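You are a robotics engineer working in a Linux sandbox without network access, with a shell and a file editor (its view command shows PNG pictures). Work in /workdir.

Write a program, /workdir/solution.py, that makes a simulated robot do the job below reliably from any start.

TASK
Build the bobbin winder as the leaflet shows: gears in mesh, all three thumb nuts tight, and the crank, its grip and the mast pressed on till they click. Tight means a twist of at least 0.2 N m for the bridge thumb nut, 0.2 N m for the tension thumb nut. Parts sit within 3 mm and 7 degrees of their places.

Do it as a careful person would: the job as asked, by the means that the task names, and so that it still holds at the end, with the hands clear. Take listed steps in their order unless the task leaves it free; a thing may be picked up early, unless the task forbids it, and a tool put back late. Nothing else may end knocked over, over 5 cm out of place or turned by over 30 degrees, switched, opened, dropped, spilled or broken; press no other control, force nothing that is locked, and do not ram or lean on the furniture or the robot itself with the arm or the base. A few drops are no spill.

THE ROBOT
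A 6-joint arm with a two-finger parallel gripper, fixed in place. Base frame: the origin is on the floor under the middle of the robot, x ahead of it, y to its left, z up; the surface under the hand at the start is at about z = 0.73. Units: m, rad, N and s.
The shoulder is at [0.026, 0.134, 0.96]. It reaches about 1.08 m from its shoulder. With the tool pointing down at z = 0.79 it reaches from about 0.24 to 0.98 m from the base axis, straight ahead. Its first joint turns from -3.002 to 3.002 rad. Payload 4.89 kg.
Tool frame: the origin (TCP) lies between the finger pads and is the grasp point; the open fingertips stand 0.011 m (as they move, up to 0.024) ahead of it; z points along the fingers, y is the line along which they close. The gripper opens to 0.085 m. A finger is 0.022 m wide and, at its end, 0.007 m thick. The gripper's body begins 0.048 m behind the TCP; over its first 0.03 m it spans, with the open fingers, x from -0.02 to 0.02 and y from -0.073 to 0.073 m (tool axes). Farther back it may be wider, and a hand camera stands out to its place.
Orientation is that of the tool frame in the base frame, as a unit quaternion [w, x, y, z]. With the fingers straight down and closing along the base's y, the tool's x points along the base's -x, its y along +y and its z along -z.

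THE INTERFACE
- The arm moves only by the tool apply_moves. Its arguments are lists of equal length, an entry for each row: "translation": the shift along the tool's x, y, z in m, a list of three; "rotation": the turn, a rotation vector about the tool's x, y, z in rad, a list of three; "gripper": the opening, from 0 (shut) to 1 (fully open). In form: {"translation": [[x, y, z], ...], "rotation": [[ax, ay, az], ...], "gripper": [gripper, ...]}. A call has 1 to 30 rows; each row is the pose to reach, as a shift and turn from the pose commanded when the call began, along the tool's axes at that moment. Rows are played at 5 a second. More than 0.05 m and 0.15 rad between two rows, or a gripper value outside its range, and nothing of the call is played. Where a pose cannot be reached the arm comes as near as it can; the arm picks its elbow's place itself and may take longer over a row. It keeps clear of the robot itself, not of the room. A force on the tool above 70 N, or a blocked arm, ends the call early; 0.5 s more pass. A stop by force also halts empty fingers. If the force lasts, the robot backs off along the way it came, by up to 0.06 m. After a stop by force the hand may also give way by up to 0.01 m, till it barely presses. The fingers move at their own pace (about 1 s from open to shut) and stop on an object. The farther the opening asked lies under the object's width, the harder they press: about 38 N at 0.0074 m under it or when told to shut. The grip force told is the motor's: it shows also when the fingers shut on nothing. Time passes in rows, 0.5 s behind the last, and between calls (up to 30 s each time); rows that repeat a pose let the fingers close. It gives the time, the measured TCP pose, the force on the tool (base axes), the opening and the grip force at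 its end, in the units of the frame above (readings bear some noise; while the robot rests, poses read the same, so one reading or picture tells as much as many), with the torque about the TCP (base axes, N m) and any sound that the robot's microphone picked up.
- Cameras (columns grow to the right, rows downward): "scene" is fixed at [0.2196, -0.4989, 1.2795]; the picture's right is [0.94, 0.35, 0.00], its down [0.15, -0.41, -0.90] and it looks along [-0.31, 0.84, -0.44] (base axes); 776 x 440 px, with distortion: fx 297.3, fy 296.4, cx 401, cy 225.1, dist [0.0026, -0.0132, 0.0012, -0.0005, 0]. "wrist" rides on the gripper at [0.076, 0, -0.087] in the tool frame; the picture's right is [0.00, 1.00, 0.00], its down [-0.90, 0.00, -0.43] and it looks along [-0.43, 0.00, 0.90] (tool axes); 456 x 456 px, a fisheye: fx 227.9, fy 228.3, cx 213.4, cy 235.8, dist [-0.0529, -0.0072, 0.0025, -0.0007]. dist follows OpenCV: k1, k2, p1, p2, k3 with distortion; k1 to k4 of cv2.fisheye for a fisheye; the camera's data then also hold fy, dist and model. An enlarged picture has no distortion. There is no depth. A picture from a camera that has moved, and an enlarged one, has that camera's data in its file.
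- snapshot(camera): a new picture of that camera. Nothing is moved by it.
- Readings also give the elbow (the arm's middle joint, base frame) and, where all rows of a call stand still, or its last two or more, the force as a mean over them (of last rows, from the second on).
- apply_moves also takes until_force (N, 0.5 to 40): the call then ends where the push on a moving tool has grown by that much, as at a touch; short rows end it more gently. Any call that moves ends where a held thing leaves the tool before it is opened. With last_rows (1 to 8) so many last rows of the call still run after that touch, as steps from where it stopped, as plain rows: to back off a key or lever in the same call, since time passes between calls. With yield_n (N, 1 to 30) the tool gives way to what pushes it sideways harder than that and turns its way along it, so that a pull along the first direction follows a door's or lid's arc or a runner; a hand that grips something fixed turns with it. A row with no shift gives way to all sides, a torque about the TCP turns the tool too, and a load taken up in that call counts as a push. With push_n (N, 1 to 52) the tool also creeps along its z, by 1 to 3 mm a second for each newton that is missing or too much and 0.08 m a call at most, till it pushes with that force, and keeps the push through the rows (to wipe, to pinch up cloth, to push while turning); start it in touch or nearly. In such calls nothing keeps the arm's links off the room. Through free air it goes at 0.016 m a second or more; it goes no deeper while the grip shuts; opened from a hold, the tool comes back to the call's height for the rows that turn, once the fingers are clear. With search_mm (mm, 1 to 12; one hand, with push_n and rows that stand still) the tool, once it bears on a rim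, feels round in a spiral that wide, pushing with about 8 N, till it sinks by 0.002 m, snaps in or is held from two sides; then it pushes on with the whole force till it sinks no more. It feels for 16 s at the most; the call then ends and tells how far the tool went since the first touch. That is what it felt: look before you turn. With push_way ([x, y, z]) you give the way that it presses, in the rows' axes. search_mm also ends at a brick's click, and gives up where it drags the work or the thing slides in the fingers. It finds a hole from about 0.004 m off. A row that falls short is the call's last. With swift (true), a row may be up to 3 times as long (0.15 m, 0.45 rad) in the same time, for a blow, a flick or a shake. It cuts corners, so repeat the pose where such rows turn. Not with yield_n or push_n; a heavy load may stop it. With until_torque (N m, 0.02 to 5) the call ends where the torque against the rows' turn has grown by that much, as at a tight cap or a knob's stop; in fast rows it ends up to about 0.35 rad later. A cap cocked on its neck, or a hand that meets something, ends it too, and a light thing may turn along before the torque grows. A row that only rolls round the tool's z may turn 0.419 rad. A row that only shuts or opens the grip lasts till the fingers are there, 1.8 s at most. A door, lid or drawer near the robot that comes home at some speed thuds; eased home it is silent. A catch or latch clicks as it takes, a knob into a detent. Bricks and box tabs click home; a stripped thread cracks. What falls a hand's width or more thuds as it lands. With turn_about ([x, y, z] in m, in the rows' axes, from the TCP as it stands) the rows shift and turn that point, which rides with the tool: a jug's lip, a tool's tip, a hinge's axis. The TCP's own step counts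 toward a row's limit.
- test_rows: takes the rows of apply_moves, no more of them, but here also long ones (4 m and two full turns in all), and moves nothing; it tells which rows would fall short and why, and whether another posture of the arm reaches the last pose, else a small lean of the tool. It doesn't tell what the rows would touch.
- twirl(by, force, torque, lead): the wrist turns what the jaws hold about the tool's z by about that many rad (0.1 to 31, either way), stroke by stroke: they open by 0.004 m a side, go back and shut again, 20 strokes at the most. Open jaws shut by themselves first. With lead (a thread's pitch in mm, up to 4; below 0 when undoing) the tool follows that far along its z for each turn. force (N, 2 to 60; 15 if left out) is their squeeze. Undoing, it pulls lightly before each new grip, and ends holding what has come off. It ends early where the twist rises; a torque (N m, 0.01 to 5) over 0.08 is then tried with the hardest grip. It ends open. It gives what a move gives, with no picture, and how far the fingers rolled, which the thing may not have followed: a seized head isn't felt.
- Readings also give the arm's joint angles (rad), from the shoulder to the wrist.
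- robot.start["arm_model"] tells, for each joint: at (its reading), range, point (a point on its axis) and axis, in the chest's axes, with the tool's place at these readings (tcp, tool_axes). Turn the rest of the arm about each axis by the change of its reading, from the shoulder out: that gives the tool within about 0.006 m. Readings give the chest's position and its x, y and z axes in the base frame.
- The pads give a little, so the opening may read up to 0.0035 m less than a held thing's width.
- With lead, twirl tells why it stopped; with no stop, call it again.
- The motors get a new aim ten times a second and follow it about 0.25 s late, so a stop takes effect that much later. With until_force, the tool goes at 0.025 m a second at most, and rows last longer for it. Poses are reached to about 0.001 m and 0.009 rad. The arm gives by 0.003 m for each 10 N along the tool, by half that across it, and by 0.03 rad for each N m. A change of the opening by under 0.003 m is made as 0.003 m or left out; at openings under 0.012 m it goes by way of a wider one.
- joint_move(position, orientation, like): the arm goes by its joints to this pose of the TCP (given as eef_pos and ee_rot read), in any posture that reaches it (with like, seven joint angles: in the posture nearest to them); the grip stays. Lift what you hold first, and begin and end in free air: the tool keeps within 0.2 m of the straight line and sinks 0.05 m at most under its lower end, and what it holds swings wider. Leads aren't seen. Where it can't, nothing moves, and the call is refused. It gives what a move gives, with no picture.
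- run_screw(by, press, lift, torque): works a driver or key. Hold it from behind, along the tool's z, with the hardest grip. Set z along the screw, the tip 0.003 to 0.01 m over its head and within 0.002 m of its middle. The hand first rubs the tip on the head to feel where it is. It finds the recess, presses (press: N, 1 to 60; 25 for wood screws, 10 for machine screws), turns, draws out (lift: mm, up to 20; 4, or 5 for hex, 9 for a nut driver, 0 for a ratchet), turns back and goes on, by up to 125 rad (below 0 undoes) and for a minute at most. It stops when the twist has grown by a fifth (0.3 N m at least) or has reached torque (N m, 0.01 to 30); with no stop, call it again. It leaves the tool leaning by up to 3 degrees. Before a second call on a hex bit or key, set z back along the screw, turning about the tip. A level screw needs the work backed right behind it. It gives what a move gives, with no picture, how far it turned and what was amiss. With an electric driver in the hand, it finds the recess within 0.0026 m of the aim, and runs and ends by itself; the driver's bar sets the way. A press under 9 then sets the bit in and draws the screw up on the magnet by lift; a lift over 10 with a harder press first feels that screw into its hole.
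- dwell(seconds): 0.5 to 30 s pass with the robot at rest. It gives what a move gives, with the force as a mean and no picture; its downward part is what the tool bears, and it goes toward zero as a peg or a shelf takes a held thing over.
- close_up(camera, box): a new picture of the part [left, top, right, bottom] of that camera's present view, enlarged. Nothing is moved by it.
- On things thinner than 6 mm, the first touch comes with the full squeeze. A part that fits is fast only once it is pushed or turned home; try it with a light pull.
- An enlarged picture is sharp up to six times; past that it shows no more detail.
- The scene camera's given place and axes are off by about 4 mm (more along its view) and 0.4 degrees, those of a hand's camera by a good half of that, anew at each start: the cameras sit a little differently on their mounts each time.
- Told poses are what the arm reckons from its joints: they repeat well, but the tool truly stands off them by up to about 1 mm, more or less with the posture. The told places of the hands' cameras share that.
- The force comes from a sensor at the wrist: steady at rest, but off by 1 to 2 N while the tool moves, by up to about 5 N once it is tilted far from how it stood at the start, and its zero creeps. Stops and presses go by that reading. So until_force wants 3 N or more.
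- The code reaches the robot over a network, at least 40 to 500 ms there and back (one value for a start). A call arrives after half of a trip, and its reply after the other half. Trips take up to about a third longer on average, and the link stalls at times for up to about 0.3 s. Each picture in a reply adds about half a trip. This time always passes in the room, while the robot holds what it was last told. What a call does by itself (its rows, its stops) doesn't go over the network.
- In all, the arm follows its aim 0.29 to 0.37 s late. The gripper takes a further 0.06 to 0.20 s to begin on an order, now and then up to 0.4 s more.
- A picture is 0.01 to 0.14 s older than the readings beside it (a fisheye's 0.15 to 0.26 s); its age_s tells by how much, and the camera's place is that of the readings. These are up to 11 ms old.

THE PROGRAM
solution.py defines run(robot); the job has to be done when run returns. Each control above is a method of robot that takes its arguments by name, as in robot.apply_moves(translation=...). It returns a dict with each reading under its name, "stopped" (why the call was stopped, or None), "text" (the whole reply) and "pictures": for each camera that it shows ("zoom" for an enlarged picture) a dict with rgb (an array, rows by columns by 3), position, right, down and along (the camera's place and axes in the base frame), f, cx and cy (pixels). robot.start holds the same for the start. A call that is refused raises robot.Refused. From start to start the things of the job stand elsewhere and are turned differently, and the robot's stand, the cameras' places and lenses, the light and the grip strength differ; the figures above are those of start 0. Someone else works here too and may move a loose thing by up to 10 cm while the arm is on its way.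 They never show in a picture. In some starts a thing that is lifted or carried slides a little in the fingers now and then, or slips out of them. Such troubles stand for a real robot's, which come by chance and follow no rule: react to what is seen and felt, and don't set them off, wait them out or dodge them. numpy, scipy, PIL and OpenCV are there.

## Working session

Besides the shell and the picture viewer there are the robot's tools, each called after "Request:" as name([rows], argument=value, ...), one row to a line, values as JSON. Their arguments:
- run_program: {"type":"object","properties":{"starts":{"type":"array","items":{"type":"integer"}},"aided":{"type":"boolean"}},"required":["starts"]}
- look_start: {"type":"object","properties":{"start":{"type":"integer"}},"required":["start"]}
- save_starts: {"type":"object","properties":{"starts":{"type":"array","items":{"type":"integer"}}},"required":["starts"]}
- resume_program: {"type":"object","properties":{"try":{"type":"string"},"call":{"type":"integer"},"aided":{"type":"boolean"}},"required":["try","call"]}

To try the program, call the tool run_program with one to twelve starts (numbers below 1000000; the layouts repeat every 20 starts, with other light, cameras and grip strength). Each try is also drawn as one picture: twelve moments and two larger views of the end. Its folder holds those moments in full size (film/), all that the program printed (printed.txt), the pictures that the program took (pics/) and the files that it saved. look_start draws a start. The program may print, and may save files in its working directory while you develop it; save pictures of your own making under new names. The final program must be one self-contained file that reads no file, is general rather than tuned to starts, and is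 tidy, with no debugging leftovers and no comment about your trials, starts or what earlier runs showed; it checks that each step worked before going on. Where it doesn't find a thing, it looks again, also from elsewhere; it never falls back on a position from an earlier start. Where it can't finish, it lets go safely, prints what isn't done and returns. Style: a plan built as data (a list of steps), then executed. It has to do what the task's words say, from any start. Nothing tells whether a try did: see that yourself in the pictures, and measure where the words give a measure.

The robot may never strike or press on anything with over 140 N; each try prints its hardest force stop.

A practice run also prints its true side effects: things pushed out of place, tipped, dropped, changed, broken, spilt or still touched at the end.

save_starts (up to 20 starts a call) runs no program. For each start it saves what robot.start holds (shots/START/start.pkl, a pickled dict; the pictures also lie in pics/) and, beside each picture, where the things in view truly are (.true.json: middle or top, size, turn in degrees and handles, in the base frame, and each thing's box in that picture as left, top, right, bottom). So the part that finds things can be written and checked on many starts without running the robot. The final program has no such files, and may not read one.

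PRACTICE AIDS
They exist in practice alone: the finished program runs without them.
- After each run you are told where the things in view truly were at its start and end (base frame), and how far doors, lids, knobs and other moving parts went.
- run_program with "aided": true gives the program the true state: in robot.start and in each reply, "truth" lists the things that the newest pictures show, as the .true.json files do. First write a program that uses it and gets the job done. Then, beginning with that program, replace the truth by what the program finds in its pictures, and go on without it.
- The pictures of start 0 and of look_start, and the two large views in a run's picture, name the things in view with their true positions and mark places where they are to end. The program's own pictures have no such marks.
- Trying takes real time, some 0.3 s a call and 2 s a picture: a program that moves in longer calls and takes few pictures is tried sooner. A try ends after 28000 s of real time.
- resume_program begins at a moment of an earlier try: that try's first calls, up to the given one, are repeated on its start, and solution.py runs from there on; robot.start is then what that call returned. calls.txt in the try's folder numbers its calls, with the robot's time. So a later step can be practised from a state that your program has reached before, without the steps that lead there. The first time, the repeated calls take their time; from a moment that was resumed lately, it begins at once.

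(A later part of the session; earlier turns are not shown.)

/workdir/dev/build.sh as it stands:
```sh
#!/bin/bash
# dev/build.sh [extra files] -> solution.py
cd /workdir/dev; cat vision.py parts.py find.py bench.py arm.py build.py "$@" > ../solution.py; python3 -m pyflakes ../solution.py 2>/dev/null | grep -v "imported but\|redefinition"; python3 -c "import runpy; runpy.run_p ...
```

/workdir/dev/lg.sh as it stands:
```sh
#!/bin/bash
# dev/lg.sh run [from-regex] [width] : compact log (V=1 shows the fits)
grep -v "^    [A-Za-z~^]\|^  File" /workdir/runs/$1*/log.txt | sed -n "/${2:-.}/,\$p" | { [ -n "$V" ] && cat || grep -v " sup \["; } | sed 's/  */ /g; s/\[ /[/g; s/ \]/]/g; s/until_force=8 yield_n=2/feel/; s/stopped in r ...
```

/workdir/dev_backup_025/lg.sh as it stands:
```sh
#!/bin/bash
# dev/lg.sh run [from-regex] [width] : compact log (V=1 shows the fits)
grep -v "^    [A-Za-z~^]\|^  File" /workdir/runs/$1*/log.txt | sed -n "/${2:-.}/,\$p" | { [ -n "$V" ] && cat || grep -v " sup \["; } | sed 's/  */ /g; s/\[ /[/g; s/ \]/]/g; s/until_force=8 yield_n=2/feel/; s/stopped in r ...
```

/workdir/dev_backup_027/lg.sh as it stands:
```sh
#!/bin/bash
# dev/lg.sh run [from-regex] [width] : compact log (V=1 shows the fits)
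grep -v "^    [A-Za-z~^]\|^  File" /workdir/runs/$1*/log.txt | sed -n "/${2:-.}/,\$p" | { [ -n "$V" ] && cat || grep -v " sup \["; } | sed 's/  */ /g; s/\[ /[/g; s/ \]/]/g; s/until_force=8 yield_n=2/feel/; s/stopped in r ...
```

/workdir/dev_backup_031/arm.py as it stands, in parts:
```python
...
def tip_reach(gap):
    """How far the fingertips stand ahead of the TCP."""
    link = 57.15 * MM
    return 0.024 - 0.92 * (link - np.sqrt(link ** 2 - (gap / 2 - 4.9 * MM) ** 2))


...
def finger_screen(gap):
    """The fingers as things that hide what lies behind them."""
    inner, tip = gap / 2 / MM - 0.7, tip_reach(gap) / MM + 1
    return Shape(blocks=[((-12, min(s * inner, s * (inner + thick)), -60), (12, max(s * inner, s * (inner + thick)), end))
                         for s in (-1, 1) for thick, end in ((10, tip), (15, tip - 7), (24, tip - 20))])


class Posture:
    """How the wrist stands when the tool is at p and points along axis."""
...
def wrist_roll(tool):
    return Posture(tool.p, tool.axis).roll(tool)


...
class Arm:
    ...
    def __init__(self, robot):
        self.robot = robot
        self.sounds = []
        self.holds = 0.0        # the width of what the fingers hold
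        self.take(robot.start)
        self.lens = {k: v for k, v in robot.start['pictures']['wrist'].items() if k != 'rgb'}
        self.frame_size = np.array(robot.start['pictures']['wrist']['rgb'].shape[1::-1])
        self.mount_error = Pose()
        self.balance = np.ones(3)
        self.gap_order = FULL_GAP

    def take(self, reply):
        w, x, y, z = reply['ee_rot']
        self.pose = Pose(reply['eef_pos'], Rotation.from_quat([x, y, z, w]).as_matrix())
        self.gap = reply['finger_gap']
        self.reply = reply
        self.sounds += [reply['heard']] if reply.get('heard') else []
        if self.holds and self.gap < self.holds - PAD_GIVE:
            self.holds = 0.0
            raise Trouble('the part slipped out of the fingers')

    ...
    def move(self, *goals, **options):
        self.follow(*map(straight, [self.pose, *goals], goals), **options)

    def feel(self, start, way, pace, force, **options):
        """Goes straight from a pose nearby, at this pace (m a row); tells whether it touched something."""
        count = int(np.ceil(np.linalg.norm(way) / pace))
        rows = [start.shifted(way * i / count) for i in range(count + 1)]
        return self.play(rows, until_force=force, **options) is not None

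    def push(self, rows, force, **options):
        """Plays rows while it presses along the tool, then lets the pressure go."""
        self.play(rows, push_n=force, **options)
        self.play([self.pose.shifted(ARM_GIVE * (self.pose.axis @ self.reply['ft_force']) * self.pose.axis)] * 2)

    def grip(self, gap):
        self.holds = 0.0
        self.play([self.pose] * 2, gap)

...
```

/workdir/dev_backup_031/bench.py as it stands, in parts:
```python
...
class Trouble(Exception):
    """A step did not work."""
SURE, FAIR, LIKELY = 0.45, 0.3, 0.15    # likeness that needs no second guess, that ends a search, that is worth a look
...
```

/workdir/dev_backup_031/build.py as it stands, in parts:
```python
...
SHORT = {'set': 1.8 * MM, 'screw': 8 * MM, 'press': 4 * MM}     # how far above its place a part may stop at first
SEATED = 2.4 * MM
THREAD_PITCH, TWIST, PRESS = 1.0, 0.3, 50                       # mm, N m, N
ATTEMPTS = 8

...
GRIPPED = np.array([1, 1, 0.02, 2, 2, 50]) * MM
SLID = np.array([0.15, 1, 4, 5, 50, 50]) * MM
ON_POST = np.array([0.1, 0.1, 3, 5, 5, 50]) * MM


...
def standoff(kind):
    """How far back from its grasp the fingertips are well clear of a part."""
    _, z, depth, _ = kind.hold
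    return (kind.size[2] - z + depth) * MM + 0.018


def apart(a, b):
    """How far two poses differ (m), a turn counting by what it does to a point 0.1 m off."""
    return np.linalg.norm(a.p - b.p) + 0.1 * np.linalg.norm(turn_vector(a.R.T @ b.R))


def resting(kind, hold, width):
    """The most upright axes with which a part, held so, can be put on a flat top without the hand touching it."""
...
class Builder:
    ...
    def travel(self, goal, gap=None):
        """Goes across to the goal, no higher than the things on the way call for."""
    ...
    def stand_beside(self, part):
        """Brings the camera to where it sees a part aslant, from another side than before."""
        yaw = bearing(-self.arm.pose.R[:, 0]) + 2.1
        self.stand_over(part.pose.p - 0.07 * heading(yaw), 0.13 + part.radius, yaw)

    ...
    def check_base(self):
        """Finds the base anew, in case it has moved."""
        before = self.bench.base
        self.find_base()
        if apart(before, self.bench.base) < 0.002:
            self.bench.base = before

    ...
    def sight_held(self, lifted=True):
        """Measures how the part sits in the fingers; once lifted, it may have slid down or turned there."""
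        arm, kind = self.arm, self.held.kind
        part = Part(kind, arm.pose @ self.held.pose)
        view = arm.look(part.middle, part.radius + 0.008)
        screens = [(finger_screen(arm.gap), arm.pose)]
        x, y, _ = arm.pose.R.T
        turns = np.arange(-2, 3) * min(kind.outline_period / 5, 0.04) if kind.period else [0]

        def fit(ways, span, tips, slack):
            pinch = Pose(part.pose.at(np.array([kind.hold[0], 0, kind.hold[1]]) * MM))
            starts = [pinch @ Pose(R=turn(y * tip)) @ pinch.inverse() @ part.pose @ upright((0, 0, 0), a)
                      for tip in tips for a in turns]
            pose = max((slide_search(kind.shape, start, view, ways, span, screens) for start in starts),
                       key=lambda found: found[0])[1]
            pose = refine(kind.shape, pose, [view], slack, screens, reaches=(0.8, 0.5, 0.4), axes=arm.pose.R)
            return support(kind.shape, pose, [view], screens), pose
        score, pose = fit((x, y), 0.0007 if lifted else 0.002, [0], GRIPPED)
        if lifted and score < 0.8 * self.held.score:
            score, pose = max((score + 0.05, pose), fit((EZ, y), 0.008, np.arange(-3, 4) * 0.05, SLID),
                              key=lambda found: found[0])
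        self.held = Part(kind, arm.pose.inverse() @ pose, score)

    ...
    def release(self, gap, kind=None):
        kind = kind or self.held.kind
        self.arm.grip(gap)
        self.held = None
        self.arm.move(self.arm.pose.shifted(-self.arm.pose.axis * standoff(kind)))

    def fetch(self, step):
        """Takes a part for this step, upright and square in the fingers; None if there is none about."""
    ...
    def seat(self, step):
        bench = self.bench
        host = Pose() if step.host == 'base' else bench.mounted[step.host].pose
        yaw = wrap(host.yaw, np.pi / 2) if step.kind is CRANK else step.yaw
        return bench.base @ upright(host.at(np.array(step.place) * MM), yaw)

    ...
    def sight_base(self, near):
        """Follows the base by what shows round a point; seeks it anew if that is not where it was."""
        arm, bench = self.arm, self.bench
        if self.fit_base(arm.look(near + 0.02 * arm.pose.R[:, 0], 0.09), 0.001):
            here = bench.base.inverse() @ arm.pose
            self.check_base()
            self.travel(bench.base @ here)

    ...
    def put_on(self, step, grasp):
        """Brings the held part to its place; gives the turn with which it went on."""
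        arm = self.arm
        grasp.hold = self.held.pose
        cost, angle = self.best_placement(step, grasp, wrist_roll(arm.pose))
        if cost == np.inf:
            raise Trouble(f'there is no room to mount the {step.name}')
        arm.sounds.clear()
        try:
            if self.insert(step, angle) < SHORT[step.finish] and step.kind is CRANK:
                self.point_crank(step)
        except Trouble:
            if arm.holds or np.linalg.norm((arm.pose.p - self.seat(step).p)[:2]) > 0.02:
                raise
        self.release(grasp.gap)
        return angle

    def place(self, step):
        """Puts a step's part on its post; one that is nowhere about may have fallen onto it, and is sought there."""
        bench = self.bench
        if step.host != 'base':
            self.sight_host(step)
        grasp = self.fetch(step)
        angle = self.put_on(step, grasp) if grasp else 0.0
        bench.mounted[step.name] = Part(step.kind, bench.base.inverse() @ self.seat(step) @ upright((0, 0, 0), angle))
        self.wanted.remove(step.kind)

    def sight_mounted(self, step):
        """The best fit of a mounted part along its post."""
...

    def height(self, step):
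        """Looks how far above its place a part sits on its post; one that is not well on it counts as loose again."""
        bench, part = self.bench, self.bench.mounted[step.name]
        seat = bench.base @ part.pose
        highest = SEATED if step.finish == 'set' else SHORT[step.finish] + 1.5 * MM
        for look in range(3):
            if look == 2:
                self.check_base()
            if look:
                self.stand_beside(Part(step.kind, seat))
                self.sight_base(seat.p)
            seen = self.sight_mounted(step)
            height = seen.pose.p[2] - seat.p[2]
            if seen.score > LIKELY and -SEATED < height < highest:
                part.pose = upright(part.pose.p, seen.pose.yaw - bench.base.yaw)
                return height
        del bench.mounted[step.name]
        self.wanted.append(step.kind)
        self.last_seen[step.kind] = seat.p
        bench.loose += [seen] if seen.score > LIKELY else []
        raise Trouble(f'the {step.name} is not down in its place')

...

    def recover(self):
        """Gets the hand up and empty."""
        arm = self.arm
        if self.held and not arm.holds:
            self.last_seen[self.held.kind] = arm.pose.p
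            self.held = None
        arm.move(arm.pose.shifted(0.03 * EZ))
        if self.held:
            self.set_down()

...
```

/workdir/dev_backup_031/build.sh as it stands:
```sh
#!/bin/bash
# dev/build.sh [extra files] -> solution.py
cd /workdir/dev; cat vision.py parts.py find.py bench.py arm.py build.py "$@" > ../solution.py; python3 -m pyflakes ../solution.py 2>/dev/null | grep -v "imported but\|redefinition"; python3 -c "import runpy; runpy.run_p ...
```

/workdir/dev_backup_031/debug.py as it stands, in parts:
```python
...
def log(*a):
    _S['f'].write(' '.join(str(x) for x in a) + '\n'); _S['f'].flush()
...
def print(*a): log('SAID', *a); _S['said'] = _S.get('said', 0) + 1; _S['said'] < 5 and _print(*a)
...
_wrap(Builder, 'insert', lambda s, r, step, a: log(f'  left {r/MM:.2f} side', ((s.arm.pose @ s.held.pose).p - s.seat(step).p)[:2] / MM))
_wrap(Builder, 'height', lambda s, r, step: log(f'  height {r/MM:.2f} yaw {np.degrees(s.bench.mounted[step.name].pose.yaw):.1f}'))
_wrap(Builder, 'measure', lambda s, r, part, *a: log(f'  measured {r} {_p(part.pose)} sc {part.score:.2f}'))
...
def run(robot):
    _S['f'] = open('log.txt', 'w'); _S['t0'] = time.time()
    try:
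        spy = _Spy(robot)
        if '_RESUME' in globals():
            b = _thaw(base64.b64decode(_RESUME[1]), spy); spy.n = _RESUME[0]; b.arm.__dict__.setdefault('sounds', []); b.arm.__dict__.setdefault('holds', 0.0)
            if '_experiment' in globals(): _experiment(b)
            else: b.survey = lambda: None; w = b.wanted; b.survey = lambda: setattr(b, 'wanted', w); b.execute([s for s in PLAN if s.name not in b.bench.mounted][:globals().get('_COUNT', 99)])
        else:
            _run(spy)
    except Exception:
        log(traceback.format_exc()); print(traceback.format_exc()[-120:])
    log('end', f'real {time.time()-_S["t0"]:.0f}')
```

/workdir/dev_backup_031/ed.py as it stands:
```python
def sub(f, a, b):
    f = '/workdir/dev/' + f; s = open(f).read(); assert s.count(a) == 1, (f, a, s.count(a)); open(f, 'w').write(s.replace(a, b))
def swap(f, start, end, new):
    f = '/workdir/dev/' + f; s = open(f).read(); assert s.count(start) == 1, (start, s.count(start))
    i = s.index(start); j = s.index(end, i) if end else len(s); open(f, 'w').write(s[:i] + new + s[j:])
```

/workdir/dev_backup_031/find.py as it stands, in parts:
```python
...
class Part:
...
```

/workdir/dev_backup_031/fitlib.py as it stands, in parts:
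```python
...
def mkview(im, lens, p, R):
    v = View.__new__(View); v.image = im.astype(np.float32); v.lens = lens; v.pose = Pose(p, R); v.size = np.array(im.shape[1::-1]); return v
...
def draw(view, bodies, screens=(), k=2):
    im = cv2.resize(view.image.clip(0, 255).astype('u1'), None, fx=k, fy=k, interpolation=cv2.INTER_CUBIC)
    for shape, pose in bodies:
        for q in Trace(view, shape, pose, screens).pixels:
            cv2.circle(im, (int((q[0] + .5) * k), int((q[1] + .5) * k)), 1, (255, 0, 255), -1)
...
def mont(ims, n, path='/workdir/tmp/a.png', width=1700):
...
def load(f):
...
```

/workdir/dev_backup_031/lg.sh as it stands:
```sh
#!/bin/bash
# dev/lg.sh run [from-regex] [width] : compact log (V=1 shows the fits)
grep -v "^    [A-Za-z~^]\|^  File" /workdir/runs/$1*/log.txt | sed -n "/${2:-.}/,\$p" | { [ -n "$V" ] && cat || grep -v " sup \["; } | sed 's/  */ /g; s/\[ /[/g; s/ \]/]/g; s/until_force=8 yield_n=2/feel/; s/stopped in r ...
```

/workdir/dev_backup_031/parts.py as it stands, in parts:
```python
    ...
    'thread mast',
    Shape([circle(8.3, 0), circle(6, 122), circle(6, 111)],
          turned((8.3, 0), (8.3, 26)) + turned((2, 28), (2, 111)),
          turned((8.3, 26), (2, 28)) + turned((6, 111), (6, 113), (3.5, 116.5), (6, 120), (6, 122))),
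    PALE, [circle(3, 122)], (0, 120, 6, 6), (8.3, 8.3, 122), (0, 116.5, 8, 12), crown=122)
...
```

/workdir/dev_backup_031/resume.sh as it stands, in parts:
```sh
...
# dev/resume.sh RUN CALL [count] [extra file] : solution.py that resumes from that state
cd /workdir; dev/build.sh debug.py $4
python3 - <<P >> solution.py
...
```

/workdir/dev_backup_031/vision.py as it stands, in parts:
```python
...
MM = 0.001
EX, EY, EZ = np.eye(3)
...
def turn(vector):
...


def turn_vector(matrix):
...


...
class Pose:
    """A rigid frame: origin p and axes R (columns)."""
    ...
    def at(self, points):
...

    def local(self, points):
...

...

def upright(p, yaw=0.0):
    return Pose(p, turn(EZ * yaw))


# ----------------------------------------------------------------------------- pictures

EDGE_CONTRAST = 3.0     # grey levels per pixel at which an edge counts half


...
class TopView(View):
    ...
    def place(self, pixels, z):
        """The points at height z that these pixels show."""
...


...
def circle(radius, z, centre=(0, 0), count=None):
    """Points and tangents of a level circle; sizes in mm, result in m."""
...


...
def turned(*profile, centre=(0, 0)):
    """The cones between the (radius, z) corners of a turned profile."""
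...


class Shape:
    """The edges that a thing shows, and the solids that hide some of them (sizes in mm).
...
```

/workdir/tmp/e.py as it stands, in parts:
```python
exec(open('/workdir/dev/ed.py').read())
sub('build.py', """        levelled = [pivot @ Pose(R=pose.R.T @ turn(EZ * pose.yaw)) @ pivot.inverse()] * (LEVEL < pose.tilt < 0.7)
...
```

```bash
cd /workdir; cat dev/resume.sh; cat > tmp/e1.py <<'E'
exec(open('/workdir/dev/ed.py').read())
sub('parts.py', """    Shape([circle(8.3, 0), circle(6, 122), circle(6, 111)],
          turned((8.3, 0), (8.3, 26)) + turned((2, 28), (2, 111)),
          turned((8.3, 26), (2, 28)) + turned(""", """    Shape([circle(8.3, 0), circle(8.4, 28.7), circle(6, 122), circle(6, 111)],
          turned((8.3, 0), (8.4, 28.7)) + turned((2, 30), (2, 111)),
          turned((8.4, 28.7), (7, 30)) + turned(""")
sub('arm.py', "        self.sounds = []\n", "        self.clicked = False\n")
sub('arm.py', "        self.sounds += [reply['heard']] if reply.get('heard') else []\n", "        self.clicked |= 'snap' in (reply.get('heard') or '')\n")
sub('arm.py', '''        """Goes straight from a pose nearby, at this pace (m a row); tells whether it touched something."""
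''', '''        """Goes straight from a pose nearby, at this pace (m a row); tells whether it touched something."""
        if apart(self.pose, start) > 0.01:
            self.move(start)
''')
sub('build.py', '''def apart(a, b):
    """How far two poses differ (m), a turn counting by what it does to a point 0.1 m off."""
    return np.linalg.norm(a.p - b.p) + 0.1 * np.linalg.norm(turn_vector(a.R.T @ b.R))


''', '')
sub('vision.py', '''def upright(p, yaw=0.0):
    return Pose(p, turn(EZ * yaw))
''', '''def upright(p, yaw=0.0):
    return Pose(p, turn(EZ * yaw))


def apart(a, b):
    """How far two poses differ (m), a turn counting by what it does to a point 0.1 m off."""
    return np.linalg.norm(a.p - b.p) + 0.1 * np.linalg.norm(turn_vector(a.R.T @ b.R))
''')
sub('build.py', "SLID = np.array([0.15, 1, 4, 5, 50, 50]) * MM\n", "SLID = np.array([0.15, 1, 4, 5, 50, 50]) * MM\nADRIFT = np.array([2, 1, 3, 5, 50, 50]) * MM\n")
sub('build.py', '''        if lifted and score < 0.8 * self.held.score:
            score, pose = max((score + 0.05, pose), fit((EZ, y), 0.008, np.arange(-3, 4) * 0.05, SLID),
                              key=lambda found: found[0])
''', '''        for ways, span, slack in (((EZ, y), 0.008, SLID), ((EZ, x), 0.018, ADRIFT)):
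            if lifted and score < 0.8 * self.held.score:
                score, pose = max((score + 0.05, pose), fit(ways, span, np.arange(-3, 4) * 0.05, slack),
                                  key=lambda found: found[0])
''')
sub('build.py', "        arm.sounds.clear()\n", "")
sub('build.py', '''        grasp = self.fetch(step)
        angle =''', '''        grasp = self.fetch(step)
        self.arm.clicked = False
        angle =''')
swap('build.py', "    def height(self, step):", "    def recover(self):", '''    def height(self, step, highest):
        """Looks how far above its place a part sits on its post; None if no look shows it lower than this."""
        bench, part = self.bench, self.bench.mounted[step.name]
        for look in range(3):
            if look == 2:
                self.check_base()
            if look:
                self.stand_beside(Part(step.kind, bench.base @ part.pose))
                self.sight_base(bench.base.at(part.pose.p))
            seen = self.sight_mounted(step)
            height = bench.base.local(seen.pose.p)[2] - part.pose.p[2]
            if seen.score > LIKELY and -SEATED < height < highest:
                part.pose = upright(part.pose.p, seen.pose.yaw - bench.base.yaw)
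                return height
        return None

    def count_as_loose(self, step):
        seen = self.sight_mounted(step)
        del self.bench.mounted[step.name]
        self.wanted.append(step.kind)
        self.last_seen[step.kind] = seen.middle
        self.bench.loose += [seen] if seen.score > LIKELY else []

    def screw(self, step, height):
        """Runs a thumb nut down its stud, held by its upper rim; tells whether the twist rose with the nut alone in the grip."""
        arm, kind = self.arm, step.kind
        width = kind.hold[3] * MM
        grasp = self.seat(step).p + (kind.size[2] * MM - NUT_OVERLAP + tip_reach(width)) * EZ

        def tool(above):
            return Posture(grasp + max(above, 0) * EZ, -EZ).tool(wrist_roll(arm.pose))
        self.travel(tool(height + standoff(kind)), width + 0.01)
        for _ in range(6):
            arm.move(tool(height), gap=width + 0.01)
            arm.take(arm.robot.twirl(by=31, force=15, torque=TWIST, lead=THREAD_PITCH))
            height -= arm.reply['fingers rolled'] / (2 * np.pi) * THREAD_PITCH * MM
            snagged = arm.gap > width + 0.016
            if arm.reply['stopped'] or snagged:
                break
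        tight = 'twist' in (arm.reply['stopped'] or '') and not snagged
        self.release(arm.gap + 0.006 if snagged else width + 0.01, kind)
        return tight

    def press(self, step, height):
        """Presses a part home with the tips of the shut fingers; tells whether it has clicked."""
        arm, kind = self.arm, step.kind
        if not arm.clicked:
            top = self.seat(step).p + (max(height, 0) + kind.crown * MM) * EZ
            over, back = Posture(top + (tip_reach(0) + 0.008) * EZ, -EZ).tool(wrist_roll(arm.pose)), arm.pose
            self.travel(over, 0)
            arm.grip(0)
            if arm.feel(over, -0.014 * EZ, 0.0015, 4):
                arm.push([arm.pose] * 10, PRESS)
            arm.move(over)
            self.travel(back, kind.hold[3] * MM + 0.02)
        return arm.clicked

    def mount(self, step):
        if step.name not in self.bench.mounted:
            self.place(step)
        height = self.height(step, SEATED if step.finish == 'set' else SHORT[step.finish] + 1.5 * MM)
        if height is None:
            self.count_as_loose(step)
            raise Trouble(f'the {step.name} is not down in its place')
        if step.finish != 'set':
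            if not getattr(self, step.finish)(step, height):
                raise Trouble(f'the {step.name} is not fast')
            if self.height(step, SEATED) is None:
                raise Trouble(f'the {step.name} is stuck above its place')

''')
sub('build.py', "SEATED = 2.4 * MM\n", "SEATED = 2.4 * MM\nNUT_OVERLAP = 4.5 * MM                                          # any deeper, the turning fingers graze the spindle\n")
sub('debug.py', "lambda s, r, step: log(f'  height {r/MM:.2f} yaw", "lambda s, r, step, h: log('  height NONE' if r is None else f'  height {r/MM:.2f} yaw")
sub('debug.py', "b.arm.__dict__.setdefault('sounds', []);", "b.arm.__dict__.setdefault('clicked', False);")
E
python3 tmp/e1.py && dev/build.sh debug.py && cat > tmp/s7.py <<'E'
exec(open('/workdir/dev/fitlib.py').read())
cases=pickle.load(open('/workdir/tmp/slid.pkl','rb')); ims=[]
class A: pass
for c in cases:
    kind=globals()[c['name']]; tool=Pose(*c['tool']); hold=Pose(*c['hold']); view=mkview(*c['view'])
    b=Builder.__new__(Builder); b.arm=A(); b.arm.pose=tool; b.arm.gap=2*(np.abs(c['blocks'][:,:,1]).min()+0.7)*MM; b.arm.look=lambda *a: view
    b.held=Part(kind,hold,c['sc0']); b.sight_held(); h=b.held.pose; pin=np.array([kind.hold[0],0,kind.hold[1]])*MM
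    print(c['run'],c['name'],f"{c['sc0']:.2f} -> {b.held.score:.2f} pinch",(h.at(pin)-hold.at(pin))/MM,'foot',(h.p-hold.p)/MM)
    if c['name'] in ('MAST','CONE'): ims.append(draw(view,[(kind.shape,tool@h)],[(finger_screen(b.arm.gap),tool)]))
mont(ims,3)
E
python3 tmp/s7.py
```

```text
#!/bin/bash
# dev/resume.sh RUN CALL [count] [extra file] : solution.py that resumes from that state
cd /workdir; dev/build.sh debug.py $4
python3 - <<P >> solution.py
import base64, glob
print('_RESUME = ($2, %r)' % base64.b64encode(open(glob.glob('runs/$1*/state_$2.pkl')[0], 'rb').read()).decode())
print('_COUNT = ${3:-99}')
P
020_start3 CRANK 0.73 -> 0.79 pinch [ 0.09  0.17 -0.02] foot [ 0.44  0.18 -0.19]
023_start29 MIDDLE_GEAR 0.75 -> 0.74 pinch [-0.08 -0.07  0.  ] foot [-0.08 -0.07  0.  ]
031_start69 BOBBIN 0.79 -> 0.67 pinch [0.01 0.03 0.  ] foot [0.01 0.03 0.  ]
031_start71 MAST 0.50 -> 0.42 pinch [0.02 0.33 0.  ] foot [-0.07  0.1   0.  ]
031_start74 SPINDLE_GEAR 0.70 -> 0.72 pinch [ 0.13 -0.05  2.  ] foot [-0.06 -0.03  2.  ]
031_start74 BOBBIN 0.80 -> 0.68 pinch [ 0.03 -0.01  0.  ] foot [ 0.04 -0.01  0.  ]
031_start75 BRIDGE 0.75 -> 0.64 pinch [-0.02 -0.1   0.04] foot [-0.02 -0.11  0.04]
031_start75 HOLDER 0.74 -> 0.80 pinch [ 0.05 -0.04  1.45] foot [0.04 0.   1.45]
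031_start75 BOBBIN 0.83 -> 0.69 pinch [ 0.03  0.   -2.29] foot [ 0.02  0.01 -2.29]
031_start75 MAST 0.53 -> 0.53 pinch [-12.72   0.15   3.23] foot [-13.81  -1.36   3.21]
031_start76 CRANK 0.75 -> 0.77 pinch [-0.04 -0.04  0.63] foot [ 0.44 -0.02  0.41]
031_start76 CONE 0.60 -> 0.62 pinch [ 5.11 -0.04 16.29] foot [ 4.96 -0.04 16.29]
```

```bash
cd /workdir; dev/resume.sh 031_start74 197 && tail -c 200 solution.py | cut -c1-100; ls -d runs/031_start74*
```

```text
UaB+JQxhJpBZ6YmHdP3VJ6UM2nNE/7CIBcYGV5z+UdJRiasYDAABRaBJoFUsAhZRoF4eUUpQoSwFLA4WUaB+JQxj9zRYvio7jP8t
_COUNT = 99
runs/031_start74
```

Request:
resume_program(try="031_start74", call=197, aided=true)

```text
start 74: the program ran to its end; ended at 1633 s after 367 calls; force stops 0; side effects: none; picture: runs/032_start74/film.png
truly, at the start (base frame, m): winder base middle [0.426, 0.55, 0.765], turned 21.0 degrees; large gear middle [0.742, 0.368, 0.762], turned -44.0 degrees; middle gear middle [0.636, 0.278, 0.748], turned -83.0 degrees; spindle gear middle [0.802, 0.312, 0.755], turned -25.0 degrees; bridge spacer middle [0.568, 0.419, 0.737], turned -31.0 degrees; bridge spacer middle [0.458, 0.275, 0.737], turned 111.0 degrees; gear bridge middle [0.611, 0.359, 0.748], turned 46.0 degrees; bare steel bobbin middle [0.124, 0.673, 0.743], turned 1.0 degrees; tension disc middle [0.196, 0.698, 0.747], turned -45.0 degrees; tension disc middle [0.247, 0.647, 0.747], turned -45.0 degrees; tension felt middle [0.145, 0.749, 0.747], turned -45.0 degrees; tension spring middle [0.175, 0.774, 0.744], turned -9.0 degrees; cone holder middle [0.254, 0.757, 0.753], turned 66.0 degrees; small thread cone middle [0.406, 0.89, 0.769], turned -99.0 degrees; bridge thumb nut middle [0.722, 0.282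, 0.744], turned -130.0 degrees; bridge thumb nut middle [0.161, 0.603, 0.744], turned -62.0 degrees
truly, at the end (base frame, m): winder base middle [0.426, 0.549, 0.765], turned 21.0 degrees; large gear middle [0.494, 0.575, 0.772], turned 22.0 degrees; middle gear middle [0.443, 0.556, 0.758], turned 22.0 degrees; spindle gear middle [0.415, 0.545, 0.765], turned -14.0 degrees; gear bridge middle [0.465, 0.565, 0.763], turned 21.0 degrees; bare steel bobbin middle [0.416, 0.546, 0.775], turned -29.0 degrees; tension disc middle [0.347, 0.477, 0.767], turned -74.0 degrees; tension disc middle [0.347, 0.476, 0.762], turned -47.0 degrees; tension felt middle [0.347, 0.476, 0.758], turned -68.0 degrees; tension spring middle [0.347, 0.477, 0.776], turned -30.0 degrees; cone holder middle [0.31, 0.539, 0.762], turned 47.0 degrees; small thread cone middle [0.311, 0.539, 0.789], turned -129.0 degrees; bridge thumb nut middle [0.383, 0.533, 0.773], turned -136.0 degrees; bridge thumb nut middle [0.546, 0.595, 0.773], turned -128.0 degrees; winder crank middle [0.511, 0.582, 0.8], turned 22.0 degrees; crank grip middle [0.529, 0.589, 0.813], turned 154.0 degrees
thread cone: the part slipped out of the fingers
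thread cone: the part slipped out of the fingers
bobbin: the part slipped out of the fingers
```

```bash
cd /workdir; dev/lg.sh 032_start74 . 170 | grep -v "^ measured\|^ grasp\|^ host" | grep "==\|twirl\|height\|SAID\|snap\|push_n=50\|NO\|end\|left" | head -90
```

```text
== left thumb nut #197 t=394.9 real 0
 left 5.87 side [-0.1 -0.81]
 height 5.93 yaw -15.0
 #215 twirl  t 494.7 z 801.7 gap 38.4 gf 0.1 F [0.1 1.2 -0.9] Tz 0.0 fingers rolled: 17.977|strokes: 7
 #217 twirl  t 561.7 z 800.5 gap 38.4 gf 0.2 F [-0.3 0.5 -0.5] Tz -0.02 fingers rolled: 15.708|strokes: 6
 #219 twirl  t 599.4 z 799.6 gap 38.0 gf 0.2 F [-0.3 1.1 -0.2] Tz -0.01 STOP: TWIST fingers rolled: 3.979|strokes: 4
 height -0.59 yaw -14.1
== right thumb nut #222 t=602.5 real 254
 left 5.57 side [-0.16 -1.19]
 height 4.88 yaw -74.6
 #242 twirl  t 709.8 z 800.6 gap 38.4 gf 0.1 F [0.8 1. -0.1] Tz 0.0 fingers rolled: 19.024|strokes: 7
 #244 twirl  t 776.3 z 799.1 gap 38.4 gf 0.1 F [0.1 0.9 -0.2] Tz -0.01 fingers rolled: 15.708|strokes: 6
 #246 twirl  t 803.7 z 799.1 gap 38.0 gf 0.0 F [-0.3 0.9 0.2] Tz -0.01 STOP: TWIST fingers rolled: 2.251|strokes: 3
 height 0.26 yaw -74.6
== crank #249 t=807.0 real 562
 left 2.12 side [-0.32 -0.56]
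 height 1.48 yaw 0.1
 #273 push_n=50 t 857.6 z 824.4 gap 0.0 gf 27.9 F [-9.7 -8.4 49.5] Tz 0.0 heard: snap
 height -0.37 yaw -0.2
== crank grip #277 t=862.6 real 630
 left -0.24 side [1.34 0.64]
 height -0.45 yaw -0.0
 #319 push_n=50 t 970.9 z 851.0 gap 0.0 gf 28.1 F [-5.8 -5.4 50.6] Tz 0.01 heard: snap
 height -0.06 yaw -1.8
== felt #323 t=975.9 real 753
 left -0.56 side [0.52 0.17]
 height -1.24 yaw -31.7
== lower disc #341 t=1022.9 real 818
 left 0.60 side [0.45 -0.37]
 height 0.57 yaw -14.9
== upper disc #357 t=1056.2 real 855
 left 1.44 side [0.76 -0.24]
 height -0.48 yaw -45.0
== spring #373 t=1089.2 real 893
 left -0.04 side [0.2 0.62]
 height 0.96 yaw -45.0
== tension thumb nut #388 t=1124.0 real 934
 left 5.67 side [0.17 -0.31]
 height 6.16 yaw -64.5
 #406 twirl  t 1230.2 z 819.8 gap 38.4 gf 0.1 F [0.4 1. -0.2] Tz -0.01 fingers rolled: 19.548|strokes: 7
 #408 twirl  t 1294.9 z 818.4 gap 38.4 gf 0.1 F [-0.2 1.7 0.] Tz 0.0 fingers rolled: 15.708|strokes: 6
 #410 twirl  t 1322.1 z 816.6 gap 38.4 gf 0.0 F [-0.3 1. -0.7] Tz 0.0 STOP: TWIST fingers rolled: 2.251|strokes: 3
 height -0.11 yaw -64.5
== cone holder #413 t=1325.3 real 1381
 left -0.08 side [-0.09 -0.62]
 height 0.44 yaw -32.1
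== thread cone #428 t=1358.0 real 1420
 #440 t 1382.7 z 854.8 gap 27.2 gf 0.1 F [-0.8 2.7 -0.6] Tz -0.06 STOP: the held thing left the tool 
SAID thread cone: the part slipped out of the fingers
== thread cone #441 t=1384.5 real 1443
 #463 t 1431.6 z 820.6 gap 26.8 gf 0.2 F [-1.2 1.9 -0.3] Tz -0.02 STOP: the held thing left the tool 
SAID thread cone: the part slipped out of the fingers
== thread cone #464 t=1433.5 real 1495
 left 0.73 side [-0.03 0.2]
 height 0.21 yaw -43.7
== bobbin #494 t=1498.5 real 1576
 #506 t 1521.8 z 783.3 gap 8.8 gf 0.2 F [-0.5 1.8 -0.8] Tz -0.01 STOP: the held thing left the tool 
SAID bobbin: the part slipped out of the fingers
== bobbin #507 t=1523.6 real 1599
 left 1.64 side [0.41 -0.16]
 height 1.85 yaw -45.0
== thread mast #539 t=1585.1 real 1740
 left 1.22 side [0.72 -0.01]
 height 2.46 yaw -28.3
 #558 push_n=50 t 1623.9 z 893.1 gap 0.0 gf 28.3 F [-4.9 -5.5 50.1] Tz -0.01 heard: snap
 height 0.50 yaw -28.3
end real 1815
```

View /workdir/runs/032_start74/film.png

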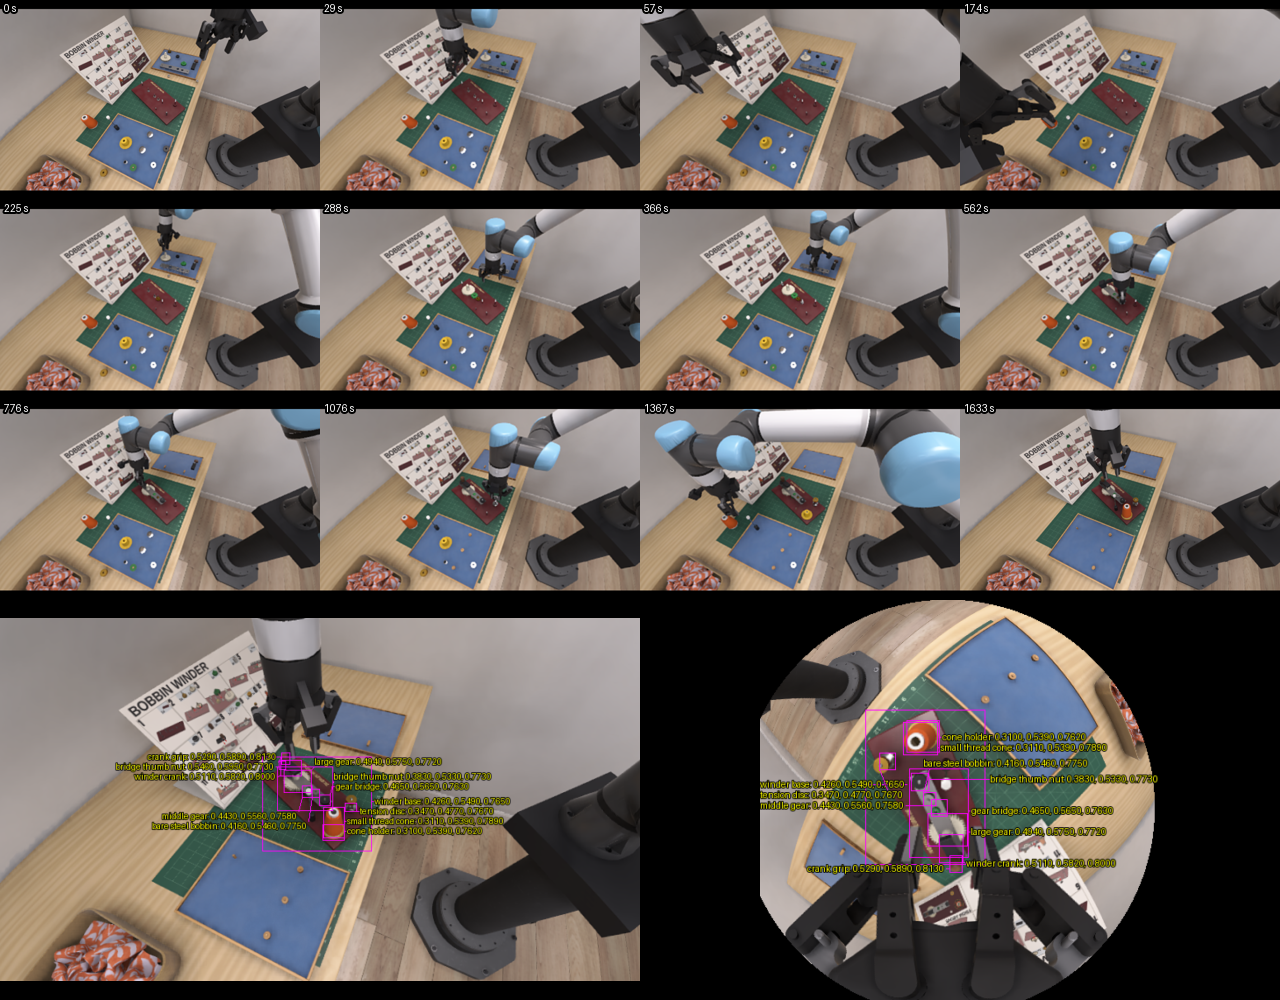

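```bash
cd /workdir; dev/lg.sh 032_start74 '== thread cone' 190 | head -62; echo; cat runs/0[23]*/log.txt | grep "SAID.*slipped" | sort | uniq -c | sort -rn | head -20
```

```text
== thread cone #428 t=1358.0 real 1420
 host [-113.9 31.45 0.] yaw -32.1 tilt 0.0
 grasp [404.99 891.15 730.] yaw -0.7 tilt 0.3 sc 0.47 cost 2.58 gap 49 pitch 24 roll -2.61 [-23.59 0. 67.24]
 measured True [404.6 891.67 730.] yaw -0.7 tilt 0.1 sc 0.63
 #437 t 1377.5 z 801.0 gap 38.4 gf 38.2 F [-1.2 2.3 -0.4] Tz -0.08 
 held [-23.42 0.03 67.05] tilt 23.8 yaw 90.4 sc 0.76
 set down
 #440 t 1382.7 z 854.8 gap 27.2 gf 0.1 F [-0.8 2.7 -0.6] Tz -0.06 STOP: the held thing left the tool 
SAID thread cone: the part slipped out of the fingers
== thread cone #441 t=1384.5 real 1443
 host [-114.03 31.17 0.] yaw -32.8 tilt 0.0
stock [3/3] 
 grasp [401.57 881.12 730.] yaw -1.7 tilt 0.2 sc 0.65 cost 2.57 gap 49 pitch 24 roll -2.33 [-23.59 0. 67.24]
 measured True [401.38 881.19 730.] yaw -1.7 tilt 0.1 sc 0.50
 #460 t 1424.1 z 800.6 gap 38.8 gf 38.1 F [-1.3 2. 0.1] Tz -0.05 
 held [-22.85 0.12 66.47] tilt 23.9 yaw 104.8 sc 0.73
 set down
 #463 t 1431.6 z 820.6 gap 26.8 gf 0.2 F [-1.2 1.9 -0.3] Tz -0.02 STOP: the held thing left the tool 
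SAID thread cone: the part slipped out of the fingers
== thread cone #464 t=1433.5 real 1495
 host [-113.74 31.31 0.] yaw -29.8 tilt 0.0
stock [3/3] thread cone 0.39
 grasp [397.43 751.92 730.] yaw -18.5 tilt 0.1 sc 0.39 cost 0.03 gap 49 pitch 0 roll -0.72 [0. 0. 72.26]
 measured True [398.66 751.64 742.78] yaw -18.5 tilt 0.1 sc 0.66
 grasp [398.66 751.64 742.78] yaw -18.5 tilt 0.1 sc 0.66 cost 0.03 gap 49 pitch 0 roll -0.72 [0. 0. 72.26]
 measured True [398.68 751.76 742.72] yaw -18.5 tilt 0.1 sc 0.66
 #485 t 1480.4 z 814.6 gap 38.0 gf 37.7 F [0.3 2.3 -0.6] Tz 0.0 
 held [0.03 0.12 71.87] tilt 0.1 yaw -145.8 sc 0.48
 held [0.32 0.14 71.77] tilt 0.2 yaw -145.4 sc 0.51
 #491 feel t 1494.6 z 822.5 gap 38.0 gf 37.2 F [-0.1 1.6 0.4] Tz -0.01 STOP: touch 
 left 0.73 side [-0.03 0.2]
 #492 t 1496.5 z 822.5 gap 48.8 gf 0.1 F [-0.2 1.7 -0.3] Tz 0.0 
 height 0.21 yaw -43.7
== bobbin #494 t=1498.5 real 1576
 host [-13.74 0.16 0.5] yaw 0.6 tilt 0.0
 grasp [123.8 674.12 737.] yaw 0.0 tilt 0.0 sc 0.78 cost 1.08 gap 30 pitch 0 roll -0.75 [0. 0. 26.77]
 measured True [123.7 674.11 736.99] yaw 0.0 tilt 0.0 sc 0.96
 #503 t 1517.7 z 764.0 gap 20.0 gf 38.1 F [-0.3 1.8 -0.4] Tz 0.0 
 held [0.52 0.11 26.59] tilt 0.4 yaw -150.0 sc 0.78
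 #506 t 1521.8 z 783.3 gap 8.8 gf 0.2 F [-0.5 1.8 -0.8] Tz -0.01 STOP: the held thing left the tool 
SAID bobbin: the part slipped out of the fingers
== bobbin #507 t=1523.6 real 1599
 host [-13.7 0.32 0.5] yaw 8.2 tilt 0.0
stock [2/2] 
 grasp [126.02 671.24 737.] yaw 3.2 tilt 0.1 sc 0.73 cost 1.06 gap 30 pitch 0 roll -0.49 [0. 0. 26.77]
 measured True [125.95 671.29 737.] yaw 3.2 tilt 0.0 sc 0.94
 #526 t 1552.4 z 763.6 gap 20.4 gf 36.8 F [-0.1 1.7 -0.2] Tz 0.0 
 held [-0.02 0.12 26.56] tilt 0.3 yaw -137.2 sc 0.81
 held [0.1 0.09 26.56] tilt 0.4 yaw -137.3 sc 0.67
 #532 feel t 1565.0 z 803.5 gap 20.4 gf 36.9 F [0. 2.1 -1.3] Tz 0.0 STOP: touch 
 #533 push_n=5 t 1572.0 z 802.0 gap 20.4 gf 36.3 F [-1.8 0.2 5.3] Tz -0.03 
 #535 push_n=8 t 1580.4 z 796.2 gap 20.4 gf 37.3 F [-1.3 -0.1 8.2] Tz -0.01 
 left 1.64 side [0.41 -0.16]
 #537 t 1583.4 z 796.2 gap 30.0 gf 0.0 F [-0.2 1.4 -0.3] Tz 0.0 
 height 1.85 yaw -45.0
== thread mast #539 t=1585.1 real 1740
 grasp [333.18 780.77 737.] yaw 6.7 tilt 0.0 sc 0.73 cost 0.03 gap 22 pitch 0 roll -0.81 [0. 0. 132.49]
 measured True [333.51 780.81 737.] yaw 6.7 tilt 0.2 sc 0.71
 #545 t 1598.2 z 868.9 gap 11.6 gf 37.5 F [-0.1 2.3 -0.3] Tz 0.0 
 held [-0.77 -0.94 131.77] tilt 0.6 yaw -171.4 sc 0.49
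 held [-0.8 -0.65 131.77] tilt 0.6 yaw -172.6 sc 0.48
 #551 feel t 1610.4 z 879.0 gap 11.6 gf 37.7 F [1.2 0.9 1.] Tz 0.01 STOP: touch 

      8 SAID cone holder: the part slipped out of the fingers
      6 SAID bridge: the part slipped out of the fingers
      5 SAID tension thumb nut: the part slipped out of the fingers
      4 SAID thread cone: the part slipped out of the fingers
      4 SAID the part slipped out of the fingers
      4 SAID right thumb nut: the part slipped out of the fingers
      4 SAID right spacer: the part slipped out of the fingers
      3 SAID spindle gear: the part slipped out of the fingers
      3 SAID middle gear: the part slipped out of the fingers
      3 SAID left thumb nut: the part slipped out of the fingers
      3 SAID large gear: the part slipped out of the fingers
      2 SAID upper disc: the part slipped out of the fingers
      2 SAID spring: the part slipped out of the fingers
      2 SAID lower disc: the part slipped out of the fingers
      2 SAID left spacer: the part slipped out of the fingers
      2 SAID felt: the part slipped out of the fingers
      2 SAID crank grip: the part slipped out of the fingers
      2 SAID bobbin: the part slipped out of the fingers
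      1 SAID thread mast: the part slipped out of the fingers
      1 SAID down: the part slipped out of the fingers
```

```bash
cd /workdir; dev/build.sh debug.py; python3 dev/dry.py 031_start68 031_start75; rm -rf dev_backup_033; cp -r dev dev_backup_033; tail -3 solution.py | cut -c1-120
```

```text
031_start68 right thumb nut:2.1/0.0/p0/1s  crank:0.5/0.0/p0/0s  crank grip:1.1/0.0/p0/0s
031_start75 crank grip:5.4/0.0/p60/4s
    except Exception:
        log(traceback.format_exc()); print(traceback.format_exc()[-120:])
    log('end', f'real {time.time()-_S["t0"]:.0f}')
```

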